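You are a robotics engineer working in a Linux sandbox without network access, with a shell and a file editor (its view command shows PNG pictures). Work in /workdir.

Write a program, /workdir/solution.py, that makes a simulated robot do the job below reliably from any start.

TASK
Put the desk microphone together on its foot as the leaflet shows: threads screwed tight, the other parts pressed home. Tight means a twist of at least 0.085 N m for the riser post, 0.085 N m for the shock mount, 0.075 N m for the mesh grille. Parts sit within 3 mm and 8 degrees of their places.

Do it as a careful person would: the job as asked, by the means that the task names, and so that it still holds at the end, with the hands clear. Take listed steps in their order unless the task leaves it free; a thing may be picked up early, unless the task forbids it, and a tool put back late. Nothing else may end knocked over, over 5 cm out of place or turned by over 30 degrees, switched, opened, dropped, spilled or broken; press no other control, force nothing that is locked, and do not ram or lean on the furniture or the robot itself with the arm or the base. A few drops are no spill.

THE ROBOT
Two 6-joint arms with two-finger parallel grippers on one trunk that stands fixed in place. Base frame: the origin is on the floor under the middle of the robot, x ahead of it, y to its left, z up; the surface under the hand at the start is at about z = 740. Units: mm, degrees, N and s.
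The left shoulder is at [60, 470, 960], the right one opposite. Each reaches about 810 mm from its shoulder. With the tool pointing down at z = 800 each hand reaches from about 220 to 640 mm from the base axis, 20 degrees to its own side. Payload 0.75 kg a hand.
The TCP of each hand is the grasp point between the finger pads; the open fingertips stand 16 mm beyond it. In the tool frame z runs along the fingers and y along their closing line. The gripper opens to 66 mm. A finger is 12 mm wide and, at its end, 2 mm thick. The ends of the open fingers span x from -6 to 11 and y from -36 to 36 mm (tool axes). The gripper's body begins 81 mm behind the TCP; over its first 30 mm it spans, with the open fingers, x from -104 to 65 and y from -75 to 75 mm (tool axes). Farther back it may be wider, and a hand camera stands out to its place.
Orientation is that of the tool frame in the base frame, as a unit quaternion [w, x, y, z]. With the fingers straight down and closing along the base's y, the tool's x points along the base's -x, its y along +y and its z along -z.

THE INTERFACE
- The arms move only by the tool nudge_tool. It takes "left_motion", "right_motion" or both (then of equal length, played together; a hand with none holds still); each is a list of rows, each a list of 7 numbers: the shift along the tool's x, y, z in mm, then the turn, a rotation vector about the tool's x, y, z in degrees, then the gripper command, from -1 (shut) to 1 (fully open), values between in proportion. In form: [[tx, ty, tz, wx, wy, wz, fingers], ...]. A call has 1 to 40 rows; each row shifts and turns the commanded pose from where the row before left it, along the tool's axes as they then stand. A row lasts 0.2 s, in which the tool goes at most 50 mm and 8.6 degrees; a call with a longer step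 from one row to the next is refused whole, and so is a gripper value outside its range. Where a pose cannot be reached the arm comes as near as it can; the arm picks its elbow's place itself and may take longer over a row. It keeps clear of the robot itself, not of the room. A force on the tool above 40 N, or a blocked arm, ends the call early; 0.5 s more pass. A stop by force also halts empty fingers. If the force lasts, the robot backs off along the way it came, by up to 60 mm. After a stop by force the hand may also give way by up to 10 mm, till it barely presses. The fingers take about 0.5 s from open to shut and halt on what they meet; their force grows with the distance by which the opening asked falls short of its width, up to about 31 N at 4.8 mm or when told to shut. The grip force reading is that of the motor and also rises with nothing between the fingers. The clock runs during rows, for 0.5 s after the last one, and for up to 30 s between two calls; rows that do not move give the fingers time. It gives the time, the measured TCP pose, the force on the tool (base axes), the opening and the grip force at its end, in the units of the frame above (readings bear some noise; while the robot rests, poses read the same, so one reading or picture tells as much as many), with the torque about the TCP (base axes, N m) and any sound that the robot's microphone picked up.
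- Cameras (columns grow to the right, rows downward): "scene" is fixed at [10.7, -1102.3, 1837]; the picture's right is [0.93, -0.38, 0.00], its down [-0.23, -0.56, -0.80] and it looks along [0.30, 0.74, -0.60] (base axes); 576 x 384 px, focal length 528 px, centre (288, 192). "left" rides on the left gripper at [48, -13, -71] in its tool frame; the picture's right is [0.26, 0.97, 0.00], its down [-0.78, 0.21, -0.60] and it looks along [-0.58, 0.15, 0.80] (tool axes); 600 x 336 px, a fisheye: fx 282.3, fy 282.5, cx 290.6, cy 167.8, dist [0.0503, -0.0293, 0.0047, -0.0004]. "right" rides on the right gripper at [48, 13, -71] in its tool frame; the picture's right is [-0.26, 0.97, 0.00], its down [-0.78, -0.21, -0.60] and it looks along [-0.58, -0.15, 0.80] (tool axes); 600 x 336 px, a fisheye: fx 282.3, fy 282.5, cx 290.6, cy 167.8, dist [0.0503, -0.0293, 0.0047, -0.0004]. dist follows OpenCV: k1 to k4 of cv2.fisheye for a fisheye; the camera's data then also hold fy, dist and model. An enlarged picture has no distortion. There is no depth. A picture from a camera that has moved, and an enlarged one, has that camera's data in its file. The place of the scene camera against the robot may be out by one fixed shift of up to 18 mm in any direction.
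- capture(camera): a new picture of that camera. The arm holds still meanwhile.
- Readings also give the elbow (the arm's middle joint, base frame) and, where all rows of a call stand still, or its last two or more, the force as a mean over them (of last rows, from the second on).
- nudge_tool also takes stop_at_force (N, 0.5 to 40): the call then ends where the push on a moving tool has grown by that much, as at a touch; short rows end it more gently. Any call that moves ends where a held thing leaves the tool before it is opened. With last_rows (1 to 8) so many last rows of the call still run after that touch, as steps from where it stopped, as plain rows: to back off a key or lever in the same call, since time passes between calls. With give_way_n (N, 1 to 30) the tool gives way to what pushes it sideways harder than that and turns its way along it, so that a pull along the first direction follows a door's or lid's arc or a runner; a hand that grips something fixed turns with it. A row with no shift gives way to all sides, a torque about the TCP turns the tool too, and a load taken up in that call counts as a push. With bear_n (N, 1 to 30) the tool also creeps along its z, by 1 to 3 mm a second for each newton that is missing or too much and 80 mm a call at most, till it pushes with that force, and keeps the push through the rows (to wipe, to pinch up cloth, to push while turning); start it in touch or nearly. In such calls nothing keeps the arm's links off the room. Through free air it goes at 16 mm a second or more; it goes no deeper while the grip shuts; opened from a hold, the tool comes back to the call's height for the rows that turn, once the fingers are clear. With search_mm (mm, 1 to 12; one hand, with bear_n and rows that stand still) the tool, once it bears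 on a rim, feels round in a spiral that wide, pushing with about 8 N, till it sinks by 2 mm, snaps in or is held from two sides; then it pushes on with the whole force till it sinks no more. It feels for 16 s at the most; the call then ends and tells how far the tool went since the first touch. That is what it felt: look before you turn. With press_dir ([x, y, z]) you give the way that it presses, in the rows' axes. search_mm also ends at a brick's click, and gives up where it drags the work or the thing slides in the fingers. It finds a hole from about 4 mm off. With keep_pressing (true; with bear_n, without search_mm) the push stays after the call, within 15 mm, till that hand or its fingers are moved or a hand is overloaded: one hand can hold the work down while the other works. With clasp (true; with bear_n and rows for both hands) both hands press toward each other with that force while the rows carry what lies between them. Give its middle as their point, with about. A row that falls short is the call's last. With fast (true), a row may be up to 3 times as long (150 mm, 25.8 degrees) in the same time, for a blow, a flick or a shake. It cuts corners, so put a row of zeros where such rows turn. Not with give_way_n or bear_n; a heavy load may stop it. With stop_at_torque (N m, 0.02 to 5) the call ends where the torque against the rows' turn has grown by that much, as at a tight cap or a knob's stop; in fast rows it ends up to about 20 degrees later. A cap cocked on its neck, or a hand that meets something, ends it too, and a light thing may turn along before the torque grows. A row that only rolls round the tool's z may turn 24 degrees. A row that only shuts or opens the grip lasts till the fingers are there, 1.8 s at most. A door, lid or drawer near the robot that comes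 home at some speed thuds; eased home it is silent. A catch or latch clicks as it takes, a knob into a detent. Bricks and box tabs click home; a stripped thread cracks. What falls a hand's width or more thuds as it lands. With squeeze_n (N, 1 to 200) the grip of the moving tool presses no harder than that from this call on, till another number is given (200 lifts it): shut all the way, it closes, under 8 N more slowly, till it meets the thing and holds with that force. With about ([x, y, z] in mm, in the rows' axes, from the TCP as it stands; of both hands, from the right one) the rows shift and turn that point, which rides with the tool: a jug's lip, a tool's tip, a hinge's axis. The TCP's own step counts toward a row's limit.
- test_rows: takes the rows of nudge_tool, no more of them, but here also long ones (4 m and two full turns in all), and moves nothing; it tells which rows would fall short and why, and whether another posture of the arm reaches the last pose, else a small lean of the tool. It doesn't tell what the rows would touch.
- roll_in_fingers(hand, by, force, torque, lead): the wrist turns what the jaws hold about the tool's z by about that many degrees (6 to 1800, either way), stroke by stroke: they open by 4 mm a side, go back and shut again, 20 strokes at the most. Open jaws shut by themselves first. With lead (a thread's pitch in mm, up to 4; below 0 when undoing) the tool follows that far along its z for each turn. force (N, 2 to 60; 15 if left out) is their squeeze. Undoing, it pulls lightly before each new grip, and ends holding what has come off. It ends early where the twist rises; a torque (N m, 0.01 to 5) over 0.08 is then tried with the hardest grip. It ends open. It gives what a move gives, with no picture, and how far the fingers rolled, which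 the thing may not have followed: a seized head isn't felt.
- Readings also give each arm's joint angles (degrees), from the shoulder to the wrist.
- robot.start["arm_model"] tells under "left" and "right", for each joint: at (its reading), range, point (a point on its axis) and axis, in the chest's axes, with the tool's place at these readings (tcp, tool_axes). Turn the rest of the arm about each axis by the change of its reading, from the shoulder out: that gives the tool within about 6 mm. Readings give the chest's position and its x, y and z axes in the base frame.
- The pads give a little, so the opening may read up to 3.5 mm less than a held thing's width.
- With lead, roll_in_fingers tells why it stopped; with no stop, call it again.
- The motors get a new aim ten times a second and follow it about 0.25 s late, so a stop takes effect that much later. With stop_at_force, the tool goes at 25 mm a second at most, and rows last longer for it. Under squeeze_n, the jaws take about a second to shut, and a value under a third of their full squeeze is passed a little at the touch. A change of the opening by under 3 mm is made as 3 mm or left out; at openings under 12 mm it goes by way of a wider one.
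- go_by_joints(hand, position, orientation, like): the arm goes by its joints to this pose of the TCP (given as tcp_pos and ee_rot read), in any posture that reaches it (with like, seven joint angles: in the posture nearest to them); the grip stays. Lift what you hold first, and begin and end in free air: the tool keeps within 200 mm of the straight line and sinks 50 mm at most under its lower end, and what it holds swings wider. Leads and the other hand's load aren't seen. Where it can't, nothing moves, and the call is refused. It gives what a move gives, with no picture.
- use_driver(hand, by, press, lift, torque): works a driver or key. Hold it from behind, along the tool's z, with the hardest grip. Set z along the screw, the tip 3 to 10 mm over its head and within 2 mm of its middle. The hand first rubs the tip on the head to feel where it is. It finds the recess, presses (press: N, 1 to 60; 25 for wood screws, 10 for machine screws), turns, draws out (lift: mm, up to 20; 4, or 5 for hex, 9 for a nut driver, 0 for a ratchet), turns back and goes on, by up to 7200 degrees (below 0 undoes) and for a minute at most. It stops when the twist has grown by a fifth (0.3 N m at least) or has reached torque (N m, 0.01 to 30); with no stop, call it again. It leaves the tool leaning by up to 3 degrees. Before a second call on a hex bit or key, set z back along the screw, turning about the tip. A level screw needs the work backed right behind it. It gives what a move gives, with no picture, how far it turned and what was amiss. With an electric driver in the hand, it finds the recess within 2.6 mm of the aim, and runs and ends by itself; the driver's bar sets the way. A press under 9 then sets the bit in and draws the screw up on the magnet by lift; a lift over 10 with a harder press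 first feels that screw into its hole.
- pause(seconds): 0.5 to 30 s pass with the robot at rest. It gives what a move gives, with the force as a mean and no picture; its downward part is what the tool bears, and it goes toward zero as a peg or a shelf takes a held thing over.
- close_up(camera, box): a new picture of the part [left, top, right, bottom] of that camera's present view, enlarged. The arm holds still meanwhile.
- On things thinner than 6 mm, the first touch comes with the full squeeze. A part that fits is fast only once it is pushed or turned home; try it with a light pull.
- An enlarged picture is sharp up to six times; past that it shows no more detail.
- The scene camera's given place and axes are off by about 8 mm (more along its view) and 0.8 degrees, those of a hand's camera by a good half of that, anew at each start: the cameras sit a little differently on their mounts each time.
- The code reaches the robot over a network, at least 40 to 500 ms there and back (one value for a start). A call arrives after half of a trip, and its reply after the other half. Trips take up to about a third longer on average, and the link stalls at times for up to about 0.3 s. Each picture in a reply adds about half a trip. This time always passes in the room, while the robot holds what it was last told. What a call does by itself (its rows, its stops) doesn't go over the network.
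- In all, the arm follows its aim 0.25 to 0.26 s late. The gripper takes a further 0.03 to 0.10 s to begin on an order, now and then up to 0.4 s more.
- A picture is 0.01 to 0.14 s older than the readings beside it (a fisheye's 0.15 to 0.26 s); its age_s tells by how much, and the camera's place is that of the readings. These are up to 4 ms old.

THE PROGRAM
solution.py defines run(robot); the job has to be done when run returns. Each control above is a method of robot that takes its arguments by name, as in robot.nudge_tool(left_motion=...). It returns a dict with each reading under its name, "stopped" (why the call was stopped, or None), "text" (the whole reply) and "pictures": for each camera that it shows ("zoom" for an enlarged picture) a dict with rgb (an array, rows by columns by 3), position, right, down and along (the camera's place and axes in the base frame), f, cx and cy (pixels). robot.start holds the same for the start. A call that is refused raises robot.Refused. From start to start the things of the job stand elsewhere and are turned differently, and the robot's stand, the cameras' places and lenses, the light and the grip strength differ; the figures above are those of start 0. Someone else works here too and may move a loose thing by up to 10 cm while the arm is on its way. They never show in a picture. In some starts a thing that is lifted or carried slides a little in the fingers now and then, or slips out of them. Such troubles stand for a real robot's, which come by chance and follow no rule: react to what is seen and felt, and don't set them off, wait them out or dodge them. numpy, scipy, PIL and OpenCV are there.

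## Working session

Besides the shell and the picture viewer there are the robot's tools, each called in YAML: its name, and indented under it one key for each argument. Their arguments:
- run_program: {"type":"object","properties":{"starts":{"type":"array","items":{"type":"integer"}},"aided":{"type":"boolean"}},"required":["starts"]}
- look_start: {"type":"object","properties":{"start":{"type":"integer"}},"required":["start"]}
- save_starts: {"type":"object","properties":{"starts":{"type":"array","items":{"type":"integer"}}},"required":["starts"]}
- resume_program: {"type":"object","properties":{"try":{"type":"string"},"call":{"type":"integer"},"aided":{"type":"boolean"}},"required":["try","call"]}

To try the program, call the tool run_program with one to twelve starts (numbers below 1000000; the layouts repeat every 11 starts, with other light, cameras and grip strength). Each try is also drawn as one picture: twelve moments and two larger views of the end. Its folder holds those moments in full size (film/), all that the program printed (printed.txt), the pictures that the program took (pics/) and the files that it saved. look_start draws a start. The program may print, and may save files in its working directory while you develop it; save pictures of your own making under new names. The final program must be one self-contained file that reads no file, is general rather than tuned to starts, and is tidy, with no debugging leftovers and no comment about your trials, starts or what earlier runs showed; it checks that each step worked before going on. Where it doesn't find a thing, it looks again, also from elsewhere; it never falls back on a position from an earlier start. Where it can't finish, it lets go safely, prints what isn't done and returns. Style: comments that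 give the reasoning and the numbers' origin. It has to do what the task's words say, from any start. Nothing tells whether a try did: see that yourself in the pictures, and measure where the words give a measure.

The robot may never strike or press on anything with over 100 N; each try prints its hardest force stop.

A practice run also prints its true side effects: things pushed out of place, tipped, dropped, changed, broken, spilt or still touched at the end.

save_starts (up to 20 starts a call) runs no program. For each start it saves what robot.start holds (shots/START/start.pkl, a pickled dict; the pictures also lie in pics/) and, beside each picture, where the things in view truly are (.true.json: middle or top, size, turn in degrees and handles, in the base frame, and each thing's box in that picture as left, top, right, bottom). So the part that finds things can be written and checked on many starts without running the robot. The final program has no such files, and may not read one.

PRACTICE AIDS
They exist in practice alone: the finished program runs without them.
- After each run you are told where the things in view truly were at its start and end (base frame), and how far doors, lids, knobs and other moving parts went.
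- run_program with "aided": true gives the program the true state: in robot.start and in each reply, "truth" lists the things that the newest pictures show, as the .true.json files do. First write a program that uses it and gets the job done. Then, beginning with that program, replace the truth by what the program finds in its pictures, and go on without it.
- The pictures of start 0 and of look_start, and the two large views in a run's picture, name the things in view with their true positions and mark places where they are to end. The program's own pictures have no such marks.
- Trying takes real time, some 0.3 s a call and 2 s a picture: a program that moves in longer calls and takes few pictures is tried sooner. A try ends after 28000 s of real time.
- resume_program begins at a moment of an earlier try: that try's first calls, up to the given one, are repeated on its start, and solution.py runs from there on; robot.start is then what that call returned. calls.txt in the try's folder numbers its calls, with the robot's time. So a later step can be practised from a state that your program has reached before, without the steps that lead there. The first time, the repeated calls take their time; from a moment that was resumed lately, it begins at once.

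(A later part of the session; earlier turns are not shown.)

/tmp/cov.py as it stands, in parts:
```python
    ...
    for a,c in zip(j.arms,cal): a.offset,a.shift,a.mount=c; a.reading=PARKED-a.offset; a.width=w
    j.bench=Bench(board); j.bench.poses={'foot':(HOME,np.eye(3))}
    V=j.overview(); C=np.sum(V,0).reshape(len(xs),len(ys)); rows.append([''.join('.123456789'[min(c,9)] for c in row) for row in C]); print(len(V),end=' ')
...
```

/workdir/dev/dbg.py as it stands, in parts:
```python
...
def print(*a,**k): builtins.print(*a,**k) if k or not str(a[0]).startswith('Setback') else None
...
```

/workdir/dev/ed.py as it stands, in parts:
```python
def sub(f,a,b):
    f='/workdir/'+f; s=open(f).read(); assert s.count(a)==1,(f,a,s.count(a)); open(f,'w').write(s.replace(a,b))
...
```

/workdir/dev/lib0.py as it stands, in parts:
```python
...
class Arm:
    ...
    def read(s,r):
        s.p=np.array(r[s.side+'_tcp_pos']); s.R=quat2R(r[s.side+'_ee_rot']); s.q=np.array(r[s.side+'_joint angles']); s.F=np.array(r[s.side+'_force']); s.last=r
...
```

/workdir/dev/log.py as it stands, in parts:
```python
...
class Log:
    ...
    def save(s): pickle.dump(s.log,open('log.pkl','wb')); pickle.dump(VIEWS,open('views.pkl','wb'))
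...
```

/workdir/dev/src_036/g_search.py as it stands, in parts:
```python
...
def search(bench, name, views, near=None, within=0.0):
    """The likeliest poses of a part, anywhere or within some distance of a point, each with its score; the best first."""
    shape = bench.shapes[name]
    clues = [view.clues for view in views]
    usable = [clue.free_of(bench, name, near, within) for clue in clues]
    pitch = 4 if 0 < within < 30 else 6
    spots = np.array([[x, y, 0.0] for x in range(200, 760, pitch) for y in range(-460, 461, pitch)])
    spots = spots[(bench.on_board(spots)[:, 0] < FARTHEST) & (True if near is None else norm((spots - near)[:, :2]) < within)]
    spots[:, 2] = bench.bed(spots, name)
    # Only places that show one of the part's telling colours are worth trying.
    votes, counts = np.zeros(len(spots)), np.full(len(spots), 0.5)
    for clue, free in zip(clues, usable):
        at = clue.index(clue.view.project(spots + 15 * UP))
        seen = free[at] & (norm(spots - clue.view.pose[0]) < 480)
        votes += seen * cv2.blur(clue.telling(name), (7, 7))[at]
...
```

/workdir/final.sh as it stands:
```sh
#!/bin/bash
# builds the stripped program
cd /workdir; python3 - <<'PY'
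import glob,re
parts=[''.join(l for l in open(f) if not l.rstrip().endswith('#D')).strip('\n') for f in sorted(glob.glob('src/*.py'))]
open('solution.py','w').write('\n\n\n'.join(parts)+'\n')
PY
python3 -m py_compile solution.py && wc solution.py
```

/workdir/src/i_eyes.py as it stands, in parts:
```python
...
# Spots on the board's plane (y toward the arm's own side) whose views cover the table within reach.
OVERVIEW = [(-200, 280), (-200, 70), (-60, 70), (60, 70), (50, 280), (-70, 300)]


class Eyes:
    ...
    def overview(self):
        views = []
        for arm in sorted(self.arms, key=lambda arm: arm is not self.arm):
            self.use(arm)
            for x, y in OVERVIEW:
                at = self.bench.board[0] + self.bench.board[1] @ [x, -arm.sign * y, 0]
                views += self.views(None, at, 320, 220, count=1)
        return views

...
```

```bash
cd /workdir; python3 - <<'E'
exec(open('/workdir/dev/ed.py').read())
i='src/i_eyes.py'
sub(i,'''(50, 280), (-70, 300)]
''','''(50, 280), (-70, 300)]
NEAR_EDGE = [(-300, 70), (-300, 280)]      # for the strip along the robot's platform, where a dropped part may roll
''')
sub(i,'''            for x, y in OVERVIEW:''','''            for x, y in NEAR_EDGE * (self.setbacks > 0) + OVERVIEW:''')
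sub('src/g_search.py','for x in range(200, 760, pitch)','for x in range(188, 760, pitch)')
E
./final.sh; python3 dev/lint.py; diff dev/final_046.py solution.py; sed -i 's/j.bench=Bench(board);/j.setbacks=2; j.bench=Bench(board);/' /tmp/cov.py; python3 /tmp/cov.py "[OVERVIEW]" | head -9; cp solution.py dev/final_048.py
```

```text
  2238  15789 120131 solution.py
undefined []
unused defs ['run']
unused globals []
unused attrs set()
long lines []
1083c1083
<     spots = np.array([[x, y, 0.0] for x in range(200, 760, pitch) for y in range(-460, 461, pitch)])
---
>     spots = np.array([[x, y, 0.0] for x in range(188, 760, pitch) for y in range(-460, 461, pitch)])
1240a1241,1248
>     def to_edge(self, points):
>         return np.abs(Box([*-BOARD_HALF, -999], [*BOARD_HALF, 999], "").distance(self.on_board(points)))
> 
>     def stays_level(self, name, way):
>         """Whether a part that is moved along the ground keeps off the board's edge, from which it would roll away."""
>         middle = self.middle(name)
>         return self.ground(middle + way) == self.ground(middle) and self.to_edge(middle + way) > 25
> 
1385,1386c1393
<     to_edge = np.abs(Box([*-BOARD_HALF, -999], [*BOARD_HALF, 999], "").distance(bench.on_board(spots)))
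<     room = bench.clutter(spots + 8 * UP, but=[name])
---
>     room, to_edge = bench.clutter(spots + 8 * UP, but=[name]), bench.to_edge(spots)
1450a1458
>             cost -= 3 * bench.stays_level(name, 40 * way)
1513a1522
> NEAR_EDGE = [(-300, 70), (-300, 280)]      # for the strip along the robot's platform, where a dropped part may roll
1584c1593
<             for x, y in OVERVIEW:
---
>             for x, y in NEAR_EDGE * (self.setbacks > 0) + OVERVIEW:
1797c1806,1807
<             if path and all(bench.room(arm, q, plan.hold.opening, (name, held), but=[name]) > 3.5 for q in path):
---
>             clear = path and all(bench.room(arm, q, plan.hold.opening, (name, held), but=[name]) > 3.5 for q in path)
>             if clear and bench.stays_level(name, way):
16 16 16 [(-200, 280), (-200, 70), (-60, 70), (60, 70), (50, 280), (-70, 300)]
185  ....11.....112221111111222211111111..  .......111.......222111111.....1111..  .........11111...111..1111.......11..
210  ...11111...122222211233232211111111..  .......11211..113322..11111.....111..  .......11111.1..1111.2122232..12211..
235  ...11211112333233222233443211111111..  .......1222111133321...1111111221111.  ......111111212221122332333311122211.
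260  ..1112211133334432222344433211111111.  ......112221112333211.222245522211111  ....11111122224331133355443321112211.
285  ..1122212234453331.224443331221......  ......1122211112221222334455553322221  ...111111222234442223455544422112211.
310  .11122112224444431133433222122211....  ......11221..112332244454665543222222  ....111222223224444333455554222222211
335  .11222...123332222245421.11112231111.  ......1222212223544454443454443112222  ....222222223225444333455665432222211
360  112222112334432222245432...11233211..  .....12322211334544445434442211112222  ...1122212222335653355556655443222221
```

run_program:
  starts: [116,117,118,119,120,121,122,123,124,125,126,130]

```text
start 116: the program ran to its end; ended at 1458 s after 671 calls; force stops 0; side effects: none; picture: runs/048_start116/film.png
truly, at the start (base frame, mm): stand foot middle [442.0, 11.0, 763.0], turned -5.0 degrees; riser post middle [520.0, -171.0, 758.0], turned 107.0 degrees; shock mount middle [483.0, 160.0, 767.0], turned 145.0 degrees; microphone body middle [644.0, 7.0, 767.0], turned -147.0 degrees; microphone capsule middle [577.0, -209.0, 763.0], turned -11.0 degrees; mesh grille middle [447.0, -274.0, 768.0], turned 120.0 degrees; foam windscreen middle [541.0, -337.0, 770.0], turned -153.0 degrees; pop filter middle [650.0, -176.0, 765.0], turned -1.0 degrees; beige project board middle [574.0, -57.0, 750.0], turned -91.0 degrees
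truly, at the end (base frame, mm): stand foot middle [308.0, 5.0, 756.0], turned 24.0 degrees; riser post middle [308.0, 5.0, 784.0], turned -54.0 degrees; shock mount middle [308.0, 5.0, 817.0], turned 93.0 degrees; microphone body middle [308.0, 5.0, 849.0], turned -31.0 degrees; microphone capsule middle [308.0, 5.0, 890.0], turned 18.0 degrees; mesh grille middle [308.0, 5.0, 903.0], turned -2.0 degrees; foam windscreen middle [308.0, 5.0, 919.0], turned -122.0 degrees; pop filter middle [329.0, -42.0, 853.0], turned -158.0 degrees; teal t-shirt middle [580.0, 670.0, 742.0], its own corners (two of the hem, then the upper outer ends) [[213.0, 919.0, 742.0], [213.0, 421.0, 742.0], [763.0, 308.0, 741.0], [762.0, 1032.0, 741.0]], the middle of its top edge [893.0, 670.0, 742.0], 100% lying open
The microphone is put together.

start 117: the program ran to its end; ended at 1609 s after 752 calls; force stops 0; side effects: none; picture: runs/048_start117/film.png
truly, at the start (base frame, mm): stand foot middle [455.0, 66.0, 764.0], turned 87.0 degrees; riser post middle [348.0, 164.0, 750.0], turned -24.0 degrees; shock mount middle [448.0, 290.0, 767.0], turned -63.0 degrees; microphone body middle [675.0, 132.0, 767.0], turned -91.0 degrees; microphone capsule middle [576.0, 279.0, 763.0], turned -39.0 degrees; mesh grille middle [446.0, -146.0, 768.0], turned 31.0 degrees; foam windscreen middle [551.0, -77.0, 778.0], turned -153.0 degrees; pop filter middle [643.0, -48.0, 765.0], turned 0.0 degrees; beige project board middle [565.0, 70.0, 750.0], turned -90.0 degrees
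truly, at the end (base frame, mm): stand foot middle [296.0, 8.0, 756.0], turned 31.0 degrees; riser post middle [296.0, 8.0, 784.0], turned 32.0 degrees; shock mount middle [296.0, 8.0, 817.0], turned -88.0 degrees; microphone body middle [296.0, 8.0, 849.0], turned -127.0 degrees; microphone capsule middle [296.0, 8.0, 890.0], turned -96.0 degrees; mesh grille middle [296.0, 8.0, 903.0], turned -89.0 degrees; foam windscreen middle [296.0, 8.0, 919.0], turned -108.0 degrees; pop filter middle [322.0, -36.0, 853.0], turned -150.0 degrees
The microphone is put together.

start 118: the program ran to its end; ended at 1674 s after 735 calls; force stops 0; side effects: none; picture: runs/048_start118/film.png
truly, at the start (base frame, mm): stand foot middle [389.0, 137.0, 764.0], turned 81.0 degrees; riser post middle [305.0, 332.0, 750.0], turned -175.0 degrees; shock mount middle [526.0, 196.0, 767.0], turned -69.0 degrees; microphone body middle [535.0, 295.0, 767.0], turned -107.0 degrees; microphone capsule middle [394.0, 24.0, 763.0], turned 95.0 degrees; mesh grille middle [453.0, 0.0, 774.0], turned -90.0 degrees; foam windscreen middle [401.0, -147.0, 775.0], turned -141.0 degrees; pop filter middle [593.0, 2.0, 765.0], turned 0.0 degrees; beige project board middle [515.0, 120.0, 750.0], turned -90.0 degrees
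truly, at the end (base frame, mm): stand foot middle [300.0, 6.0, 756.0], turned 27.0 degrees; riser post middle [300.0, 6.0, 784.0], turned -28.0 degrees; shock mount middle [300.0, 6.0, 817.0], turned -138.0 degrees; microphone body middle [300.0, 6.0, 849.0], turned 6.0 degrees; microphone capsule middle [300.0, 7.0, 890.0], turned 84.0 degrees; mesh grille middle [300.0, 6.0, 903.0], turned 168.0 degrees; foam windscreen middle [300.0, 6.0, 919.0], turned -160.0 degrees; pop filter middle [323.0, -39.0, 853.0], turned -154.0 degrees
Setback: the left arm was stopped: out of reach.
The microphone is put together.

start 119: the program ran to its end; ended at 1522 s after 677 calls; force stops 0; side effects: none; picture: runs/048_start119/film.png
truly, at the start (base frame, mm): stand foot middle [493.0, -50.0, 764.0], turned 180.0 degrees; riser post middle [481.0, 56.0, 758.0], turned -172.0 degrees; shock mount middle [564.0, 189.0, 767.0], turned -93.0 degrees; microphone body middle [680.0, 183.0, 767.0], turned 101.0 degrees; microphone capsule middle [482.0, 233.0, 755.0], turned -156.0 degrees; mesh grille middle [490.0, -182.0, 768.0], turned 83.0 degrees; foam windscreen middle [491.0, -292.0, 776.0], turned 162.0 degrees; pop filter middle [643.0, -148.0, 765.0], turned 0.0 degrees
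truly, at the end (base frame, mm): stand foot middle [303.0, -6.0, 756.0], turned 30.0 degrees; riser post middle [303.0, -6.0, 784.0], turned 105.0 degrees; shock mount middle [303.0, -6.0, 817.0], turned -126.0 degrees; microphone body middle [303.0, -6.0, 849.0], turned 45.0 degrees; microphone capsule middle [303.0, -6.0, 890.0], turned -143.0 degrees; mesh grille middle [303.0, -6.0, 903.0], turned 121.0 degrees; foam windscreen middle [303.0, -6.0, 919.0], turned -60.0 degrees; pop filter middle [329.0, -50.0, 853.0], turned -151.0 degrees
The microphone is put together.

start 120: the program ran to its end; ended at 1748 s after 760 calls; force stops 0; side effects: none; picture: runs/048_start120/film.png
truly, at the start (base frame, mm): stand foot middle [529.0, -27.0, 764.0], turned -91.0 degrees; riser post middle [489.0, 131.0, 758.0], turned 111.0 degrees; shock mount middle [510.0, 216.0, 767.0], turned -111.0 degrees; microphone body middle [592.0, 183.0, 767.0], turned -78.0 degrees; microphone capsule middle [426.0, -139.0, 753.0], turned 90.0 degrees; mesh grille middle [522.0, -169.0, 768.0], turned -92.0 degrees; foam windscreen middle [487.0, -253.0, 778.0], turned -111.0 degrees; pop filter middle [646.0, -146.0, 765.0], turned -1.0 degrees; beige project board middle [569.0, -27.0, 750.0], turned -91.0 degrees
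truly, at the end (base frame, mm): stand foot middle [308.0, 5.0, 756.0], turned 27.0 degrees; riser post middle [308.0, 5.0, 784.0], turned -123.0 degrees; shock mount middle [308.0, 5.0, 817.0], turned -123.0 degrees; microphone body middle [308.0, 5.0, 849.0], turned 2.0 degrees; microphone capsule middle [308.0, 5.0, 891.0], turned 101.0 degrees; foam windscreen middle [308.0, 5.0, 919.0], turned -77.0 degrees; pop filter middle [332.0, -40.0, 853.0], turned -153.0 degrees; teal t-shirt middle [580.0, 720.0, 742.0], its own corners (two of the hem, then the upper outer ends) [[212.0, 969.0, 742.0], [213.0, 471.0, 742.0], [762.0, 358.0, 741.0], [761.0, 1082.0, 741.0]], the middle of its top edge [893.0, 720.0, 742.0], 100% lying open
Setback: the riser is not where it was.
The microphone is put together.

start 121: the program ran to its end; ended at 1558 s after 694 calls; force stops 0; side effects: none; picture: runs/048_start121/film.png
truly, at the start (base frame, mm): stand foot middle [525.0, 70.0, 764.0], turned -90.0 degrees; riser post middle [427.0, -121.0, 755.0], turned -179.0 degrees; shock mount middle [454.0, 341.0, 761.0], turned 71.0 degrees; microphone body middle [642.0, 237.0, 767.0], turned -129.0 degrees; microphone capsule middle [456.0, 190.0, 763.0], turned -116.0 degrees; mesh grille middle [477.0, -59.0, 768.0], turned -115.0 degrees; foam windscreen middle [473.0, -178.0, 778.0], turned 180.0 degrees; pop filter middle [643.0, -48.0, 765.0], turned 0.0 degrees; beige project board middle [565.0, 70.0, 750.0], turned -90.0 degrees
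truly, at the end (base frame, mm): stand foot middle [303.0, 5.0, 756.0], turned 35.0 degrees; riser post middle [303.0, 5.0, 784.0], turned 0.0 degrees; shock mount middle [303.0, 5.0, 817.0], turned -127.0 degrees; microphone body middle [303.0, 5.0, 849.0], turned 5.0 degrees; microphone capsule middle [303.0, 6.0, 891.0], turned -138.0 degrees; mesh grille middle [303.0, 5.0, 903.0], turned -22.0 degrees; foam windscreen middle [303.0, 5.0, 919.0], turned -145.0 degrees; pop filter middle [333.0, -36.0, 853.0], turned -146.0 degrees
The microphone is put together.

start 122: the program ran to its end; ended at 1783 s after 747 calls; force stops 0; side effects: none; picture: runs/048_start122/film.png
truly, at the start (base frame, mm): stand foot middle [479.0, 67.0, 764.0], turned 167.0 degrees; riser post middle [643.0, 329.0, 755.0], turned 89.0 degrees; shock mount middle [445.0, 281.0, 767.0], turned 41.0 degrees; microphone body middle [635.0, 201.0, 767.0], turned -167.0 degrees; microphone capsule middle [564.0, -105.0, 763.0], turned -13.0 degrees; mesh grille middle [367.0, -90.0, 760.0], turned 87.0 degrees; foam windscreen middle [535.0, -195.0, 775.0], turned -104.0 degrees; pop filter middle [643.0, -48.0, 765.0], turned 0.0 degrees; beige project board middle [565.0, 70.0, 750.0], turned -90.0 degrees
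truly, at the end (base frame, mm): stand foot middle [297.0, 5.0, 756.0], turned 25.0 degrees; riser post middle [297.0, 5.0, 784.0], turned -150.0 degrees; shock mount middle [297.0, 5.0, 817.0], turned -98.0 degrees; microphone body middle [297.0, 5.0, 849.0], turned -5.0 degrees; microphone capsule middle [297.0, 4.0, 891.0], turned -59.0 degrees; mesh grille middle [297.0, 5.0, 903.0], turned 127.0 degrees; foam windscreen middle [297.0, 5.0, 919.0], turned -138.0 degrees; pop filter middle [319.0, -41.0, 853.0], turned -154.0 degrees
The microphone is put together.

start 123: the program ran to its end; ended at 1907 s after 790 calls; force stops 0; side effects: none; picture: runs/048_start123/film.png
truly, at the start (base frame, mm): stand foot middle [459.0, 90.0, 764.0], turned -1.0 degrees; riser post middle [455.0, -24.0, 758.0], turned 121.0 degrees; shock mount middle [533.0, 266.0, 767.0], turned 129.0 degrees; microphone body middle [667.0, 90.0, 767.0], turned -180.0 degrees; microphone capsule middle [567.0, 67.0, 763.0], turned 174.0 degrees; mesh grille middle [507.0, -168.0, 768.0], turned -68.0 degrees; foam windscreen middle [423.0, -138.0, 775.0], turned -111.0 degrees; pop filter middle [643.0, -48.0, 765.0], turned 0.0 degrees; beige project board middle [565.0, 70.0, 750.0], turned -90.0 degrees
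truly, at the end (base frame, mm): stand foot middle [300.0, 11.0, 756.0], turned 32.0 degrees; riser post middle [300.0, 11.0, 784.0], turned -37.0 degrees; shock mount middle [300.0, 11.0, 817.0], turned 63.0 degrees; microphone body middle [300.0, 11.0, 849.0], turned 21.0 degrees; mesh grille middle [300.0, 11.0, 903.0], turned 116.0 degrees; foam windscreen middle [300.0, 11.0, 919.0], turned -49.0 degrees; pop filter middle [327.0, -32.0, 853.0], turned -148.0 degrees
Setback: the right arm was stopped: stopped in row 4 (right hand): the held thing left the tool; the commanded pose is now the measured one.
The microphone is put together.

start 124: the program ran to its end; ended at 2853 s after 1073 calls; force stops 0; side effects: none; picture: runs/048_start124/film.png
truly, at the start (base frame, mm): stand foot middle [426.0, 118.0, 764.0], turned -172.0 degrees; riser post middle [512.0, 345.0, 758.0], turned -1.0 degrees; shock mount middle [397.0, 320.0, 767.0], turned 151.0 degrees; microphone body middle [619.0, 302.0, 767.0], turned 151.0 degrees; microphone capsule middle [503.0, 244.0, 763.0], turned 85.0 degrees; mesh grille middle [334.0, 19.0, 760.0], turned -156.0 degrees; foam windscreen middle [505.0, -43.0, 778.0], turned 19.0 degrees; pop filter middle [591.0, 7.0, 765.0], turned -1.0 degrees; beige project board middle [515.0, 126.0, 750.0], turned -91.0 degrees
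truly, at the end (base frame, mm): stand foot middle [298.0, -1.0, 756.0], turned 33.0 degrees; riser post middle [298.0, -1.0, 784.0], turned -169.0 degrees; shock mount middle [298.0, -1.0, 817.0], turned 110.0 degrees; microphone body middle [298.0, -1.0, 849.0], turned -161.0 degrees; microphone capsule middle [298.0, -1.0, 890.0], turned 50.0 degrees; mesh grille middle [298.0, -1.0, 903.0], turned -163.0 degrees; foam windscreen middle [298.0, -1.0, 919.0], turned -2.0 degrees; pop filter middle [325.0, -43.0, 853.0], turned -148.0 degrees
Setback: the right arm was stopped: stopped in row 8 (right hand): the held thing left the tool; the commanded pose is now the measured one.
Setback: the fingers shut to 0.0 mm on the filter.
Setback: the filter is not where it was.
Setback: the filter is not where it was.
Setback: the filter is not to be seen on the microphone.
Setback: the filter can't be brought to lie well.
The microphone is put together.

start 125: the program ran to its end; ended at 1691 s after 687 calls; force stops 0; side effects: none; picture: runs/048_start125/film.png
truly, at the start (base frame, mm): stand foot middle [477.0, -87.0, 764.0], turned 75.0 degrees; riser post middle [534.0, 84.0, 758.0], turned -94.0 degrees; shock mount middle [450.0, 187.0, 767.0], turned 104.0 degrees; microphone body middle [676.0, 109.0, 767.0], turned -146.0 degrees; microphone capsule middle [547.0, 248.0, 753.0], turned -30.0 degrees; mesh grille middle [374.0, -345.0, 760.0], turned -47.0 degrees; foam windscreen middle [539.0, -245.0, 778.0], turned -79.0 degrees; pop filter middle [643.0, -148.0, 765.0], turned 0.0 degrees
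truly, at the end (base frame, mm): stand foot middle [305.0, 3.0, 756.0], turned 37.0 degrees; riser post middle [305.0, 3.0, 784.0], turned -17.0 degrees; shock mount middle [305.0, 3.0, 817.0], turned 68.0 degrees; microphone body middle [305.0, 3.0, 849.0], turned -104.0 degrees; microphone capsule middle [305.0, 3.0, 891.0], turned 166.0 degrees; mesh grille middle [305.0, 3.0, 903.0], turned -140.0 degrees; pop filter middle [336.0, -38.0, 853.0], turned -144.0 degrees; teal t-shirt middle [580.0, 720.0, 742.0], its own corners (two of the hem, then the upper outer ends) [[213.0, 969.0, 742.0], [213.0, 471.0, 742.0], [763.0, 358.0, 741.0], [762.0, 1082.0, 741.0]], the middle of its top edge [893.0, 720.0, 742.0], 100% lying open
The microphone is put together.

start 126: the program ran to its end; ended at 1715 s after 775 calls; force stops 0; side effects: none; picture: runs/048_start126/film.png
truly, at the start (base frame, mm): stand foot middle [429.0, 42.0, 763.0], turned 140.0 degrees; riser post middle [592.0, 307.0, 758.0], turned -104.0 degrees; shock mount middle [471.0, 256.0, 767.0], turned -42.0 degrees; microphone body middle [664.0, 230.0, 767.0], turned 110.0 degrees; microphone capsule middle [483.0, 177.0, 763.0], turned -126.0 degrees; mesh grille middle [549.0, -122.0, 768.0], turned 115.0 degrees; foam windscreen middle [421.0, -159.0, 775.0], turned 120.0 degrees; pop filter middle [643.0, -48.0, 765.0], turned 0.0 degrees; beige project board middle [565.0, 70.0, 750.0], turned -90.0 degrees
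truly, at the end (base frame, mm): stand foot middle [304.0, 11.0, 756.0], turned 34.0 degrees; riser post middle [304.0, 11.0, 784.0], turned -176.0 degrees; shock mount middle [304.0, 11.0, 817.0], turned -58.0 degrees; microphone body middle [304.0, 11.0, 849.0], turned -123.0 degrees; microphone capsule middle [304.0, 11.0, 890.0], turned -117.0 degrees; mesh grille middle [304.0, 11.0, 903.0], turned -85.0 degrees; foam windscreen middle [304.0, 11.0, 919.0], turned 176.0 degrees; pop filter middle [332.0, -31.0, 853.0], turned -149.0 degrees
Setback: the left arm was stopped: stopped in row 9 (left hand): the held thing left the tool; the commanded pose is now the measured one.
Setback: the left arm was stopped: stopped in row 9 (left hand): the held thing left the tool; the commanded pose is now the measured one.
The microphone is put together.

start 130: the program ran to its end; ended at 1563 s after 661 calls; force stops 0; side effects: none; picture: runs/048_start130/film.png
truly, at the start (base frame, mm): stand foot middle [493.0, -50.0, 764.0], turned -180.0 degrees; riser post middle [481.0, 57.0, 758.0], turned -172.0 degrees; shock mount middle [564.0, 189.0, 767.0], turned -92.0 degrees; microphone body middle [680.0, 184.0, 767.0], turned 101.0 degrees; microphone capsule middle [482.0, 233.0, 755.0], turned -156.0 degrees; mesh grille middle [490.0, -182.0, 768.0], turned 83.0 degrees; foam windscreen middle [491.0, -292.0, 776.0], turned 162.0 degrees; pop filter middle [643.0, -148.0, 765.0], turned 0.0 degrees; beige project board middle [565.0, -30.0, 750.0], turned -90.0 degrees
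truly, at the end (base frame, mm): stand foot middle [302.0, -6.0, 756.0], turned 27.0 degrees; riser post middle [302.0, -6.0, 784.0], turned 75.0 degrees; shock mount middle [302.0, -6.0, 817.0], turned -133.0 degrees; microphone body middle [302.0, -6.0, 849.0], turned -20.0 degrees; microphone capsule middle [302.0, -6.0, 891.0], turned 145.0 degrees; mesh grille middle [302.0, -6.0, 903.0], turned 137.0 degrees; foam windscreen middle [302.0, -6.0, 919.0], turned -48.0 degrees; pop filter middle [325.0, -51.0, 853.0], turned -153.0 degrees
The microphone is put together.
```

```bash
cd /workdir; python3 -c "
from PIL import Image, ImageDraw
import glob,numpy as np
def sheet(fs,out,cols=10,w=150):
    W=Image.new('RGB',(cols*w,-(-len(fs)//cols)*w)); D=ImageDraw.Draw(W)
    for k,f in enumerate(fs):
        x,y=(k%cols)*w,(k//cols)*w
        W.paste(Image.open(f).convert('RGB').resize((w,w)),(x,y)); D.text((x+3,y+3),f.split('/')[1][9:]+' '+f.split('/')[-1].split('_')[0],fill='yellow')
    W.save(out)
P=lambda r:sorted(glob.glob(f'runs/{r}/pics/*zoom.png'),key=lambda f:int(f.split('/')[-1].split('_')[0]))
A=[f for f in P('048_start124') if int(f.split('/')[-1].split('_')[0])>690]
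print(len(A)); sheet(A,'/tmp/a.png',12,130)
sel=[]
for f in P('048_start125')[-30:]:
    a=np.asarray(Image.open(f).convert('RGB')).astype(float)
    if ((a[...,0]>1.5*a[...,1])&(a[...,1]>1.4*a[...,2])&(a[...,0]>60)).mean()>0.03: sel.append(f)
sheet(sel[-4:]+P('048_start125')[-1:],'/tmp/b.png',5,250)
"
```

```text
129
```

View /tmp/a.png

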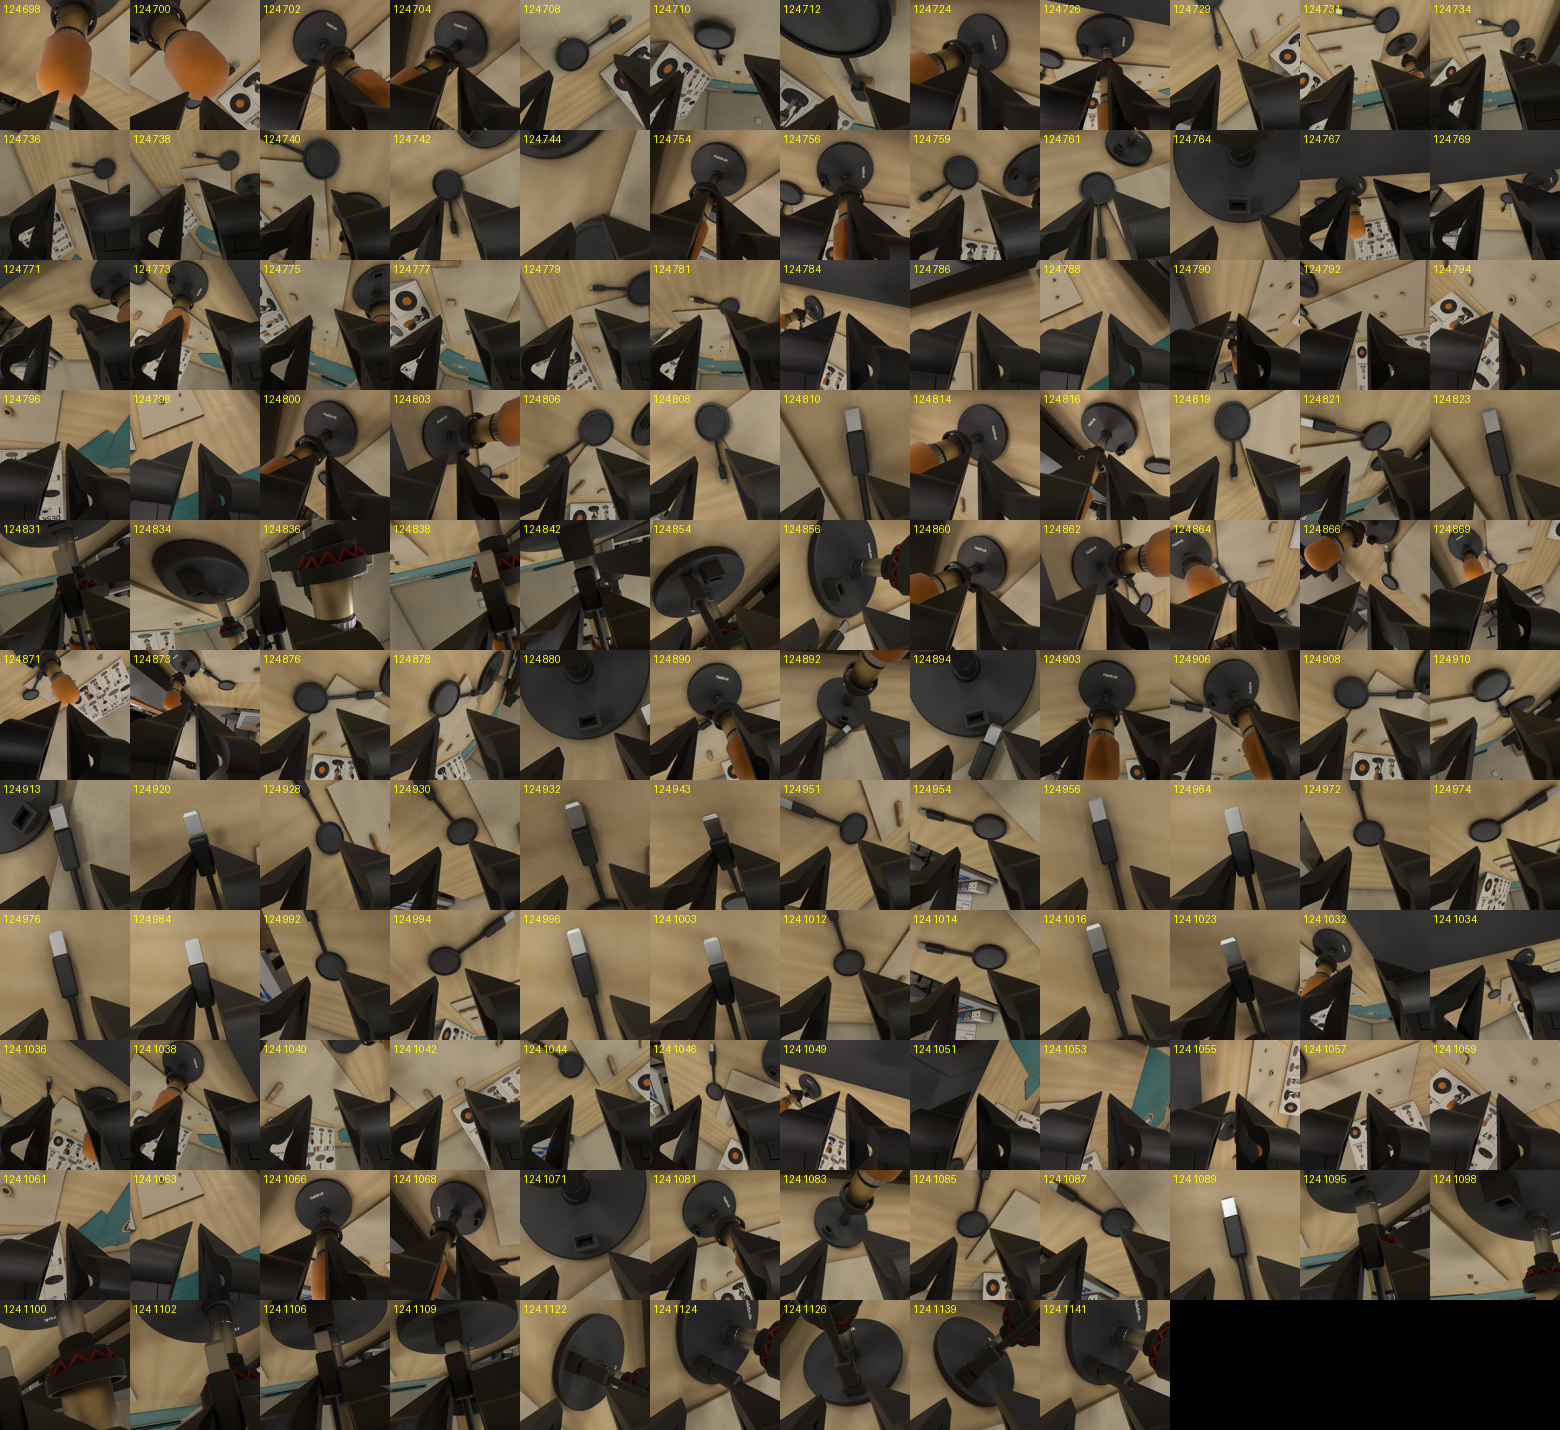

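View /tmp/b.png

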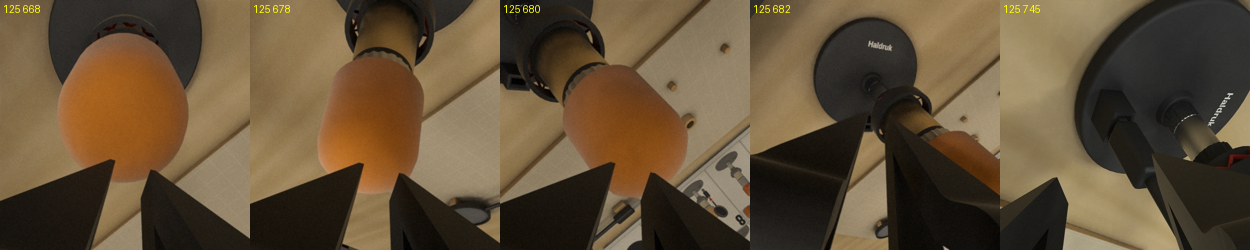

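```bash
cd /workdir; ls runs/048_start124/pics | head -8; cat runs/048_start124/pics/740_zoom.json; cat dev/util.py | head -50; ls runs/048_start124/pics/*zoom.png | sed 's/.*\///; s/_.*//' | sort -n | head -32 | tr '\n' ' '
```

```text
000_left.json
000_left.png
000_right.json
000_right.png
000_scene.json
000_scene.png
006_zoom.json
006_zoom.png
{"position": [314.4, -212.5, 949.4], "right": [-0.9551, 0.1043, -0.2771], "down": [-0.1345, 0.6809, 0.7199], "along": [0.2637, 0.7249, -0.6364], "f": 483.4, "cx": 300.1, "cy": 361.3, "age_s": 0.251}import numpy as np, json, glob, pickle, cv2
from PIL import Image
def loadpic(f):
    j=json.load(open(f[:-4]+'.json')); p={k:(np.array(v,float) if isinstance(v,list) else v) for k,v in j.items()}
    p['rgb']=np.array(Image.open(f).convert('RGB')); return p
def run(n): return glob.glob('/workdir/runs/%03d_*'%n)[0]
def log(n): return pickle.load(open(run(n)+'/log.pkl','rb'))
def load_src(*names):
    import builtins
    g={}; exec(''.join(open('/workdir/'+n).read() for n in names),g); return g
class Fake:
    def __init__(s,d):
        s.L=pickle.load(open(d+'/log.pkl','rb')); s.start=s.L[0][2]
def aim_track(G,d,side):
    """(call index, name, aim joints, read joints, reply, rows)"""
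    r=Fake(d); a=G['Arm'](r,side); aim=None; out=[]
    from scipy.spatial.transform import Rotation as Rot
    for i,(n,kw,rep) in enumerate(r.L):
        if n=='go_by_joints' and kw['hand']==side:
            w,x,y,z=kw['orientation']; aim=(np.array(kw['position']),Rot.from_quat([x,y,z,w]).as_matrix()); rows=0
        elif n=='nudge_tool' and side+'_motion' in kw and aim is not None:
            rows=len(kw[side+'_motion'])
            for row in kw[side+'_motion']: aim=(aim[0]+aim[1]@row[:3],aim[1]@G['turn'](row[3:6]))
        else: continue
        a.take(rep); out.append((i,n,a.nearest(aim,a.q),a.q,rep,rows))
    return out
def views(G,d):
    """View objects of a run, with the dev notes"""
    V=pickle.load(open(d+'/views.pkl','rb')); fs=sorted(glob.glob(d+'/pics/*zoom.png'),key=lambda f:int(f.split('/')[-1].split('_')[0])); out=[]
    class A: pass
    for v in V:
        if v['n'] is None: continue
        a=None
        if v['side']: a=A(); a.side=v['side']; a.mount=v['cal'][2]; a.reading=v['reading']; a.width=v['opening']
        w=G['View'](loadpic(fs[v['n']]),v['pose'],a); w.note=v; w.file=fs[v['n']]
        out.append(w)
    return out
def rectify(v,o,ax,ay,xr,yr,s=4,step=10):
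    x,y=np.meshgrid(np.arange(xr[0],xr[1],1/s),np.arange(yr[0],yr[1],1/s))
    px=v.project(o+x[...,None]*ax+y[...,None]*ay).astype(np.float32)
    im=cv2.remap(np.ascontiguousarray(v.rgb[...,::-1]),px,None,cv2.INTER_LINEAR)
    im=(255*(im/255.)**0.6).astype(np.uint8); g=im.copy()
    for a in range(-(-xr[0]//step)*step,xr[1],step):
        u=int((a-xr[0])*s); cv2.line(g,(u,0),(u,g.shape[0]),(0,0,255) if a==0 else (255,200,0),1)
    for a in range(-(-yr[0]//step)*step,yr[1],step):
        u=int((a-yr[0])*s); cv2.line(g,(0,u),(g.shape[1],u),(0,0,255) if a==0 else (255,200,0),1)
    im=cv2.addWeighted(im,0.65,g,0.35,0)
    for a in range(-(-xr[0]//(2*step))*2*step,xr[1],2*step): cv2.putText(im,str(a),(int((a-xr[0])*s),10),0,0.4,(0,0,0))
    for a in range(-(-yr[0]//(2*step))*2*step,yr[1],2*step): cv2.putText(im,str(a),(0,int((a-yr[0])*s)),0,0.4,(0,0,0))
    return im
006 010 014 017 021 024 028 032 037 041 044 048 052 055 059 063 067 069 072 074 077 079 083 086 088 091 093 096 100 103 105 108 
```

save_starts:
  starts: [124]

```text
shots/124: start.pkl, pics/000_scene.true.json, pics/000_right.true.json, pics/000_left.true.json
```

```bash
cd /workdir && cmp solution.py dev/final_048.py && echo same && wc solution.py && python3 dev/lint.py; grep -n "open(\|pickle\|np.load\|truth\|imwrite\|\.save(" solution.py | head; grep -n -i "trial\|earlier run\|start [0-9]\|#D\|debug" solution.py | head
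```

```text
same
  2238  15789 120131 solution.py
undefined []
unused defs ['run']
unused globals []
unused attrs set()
long lines []
```

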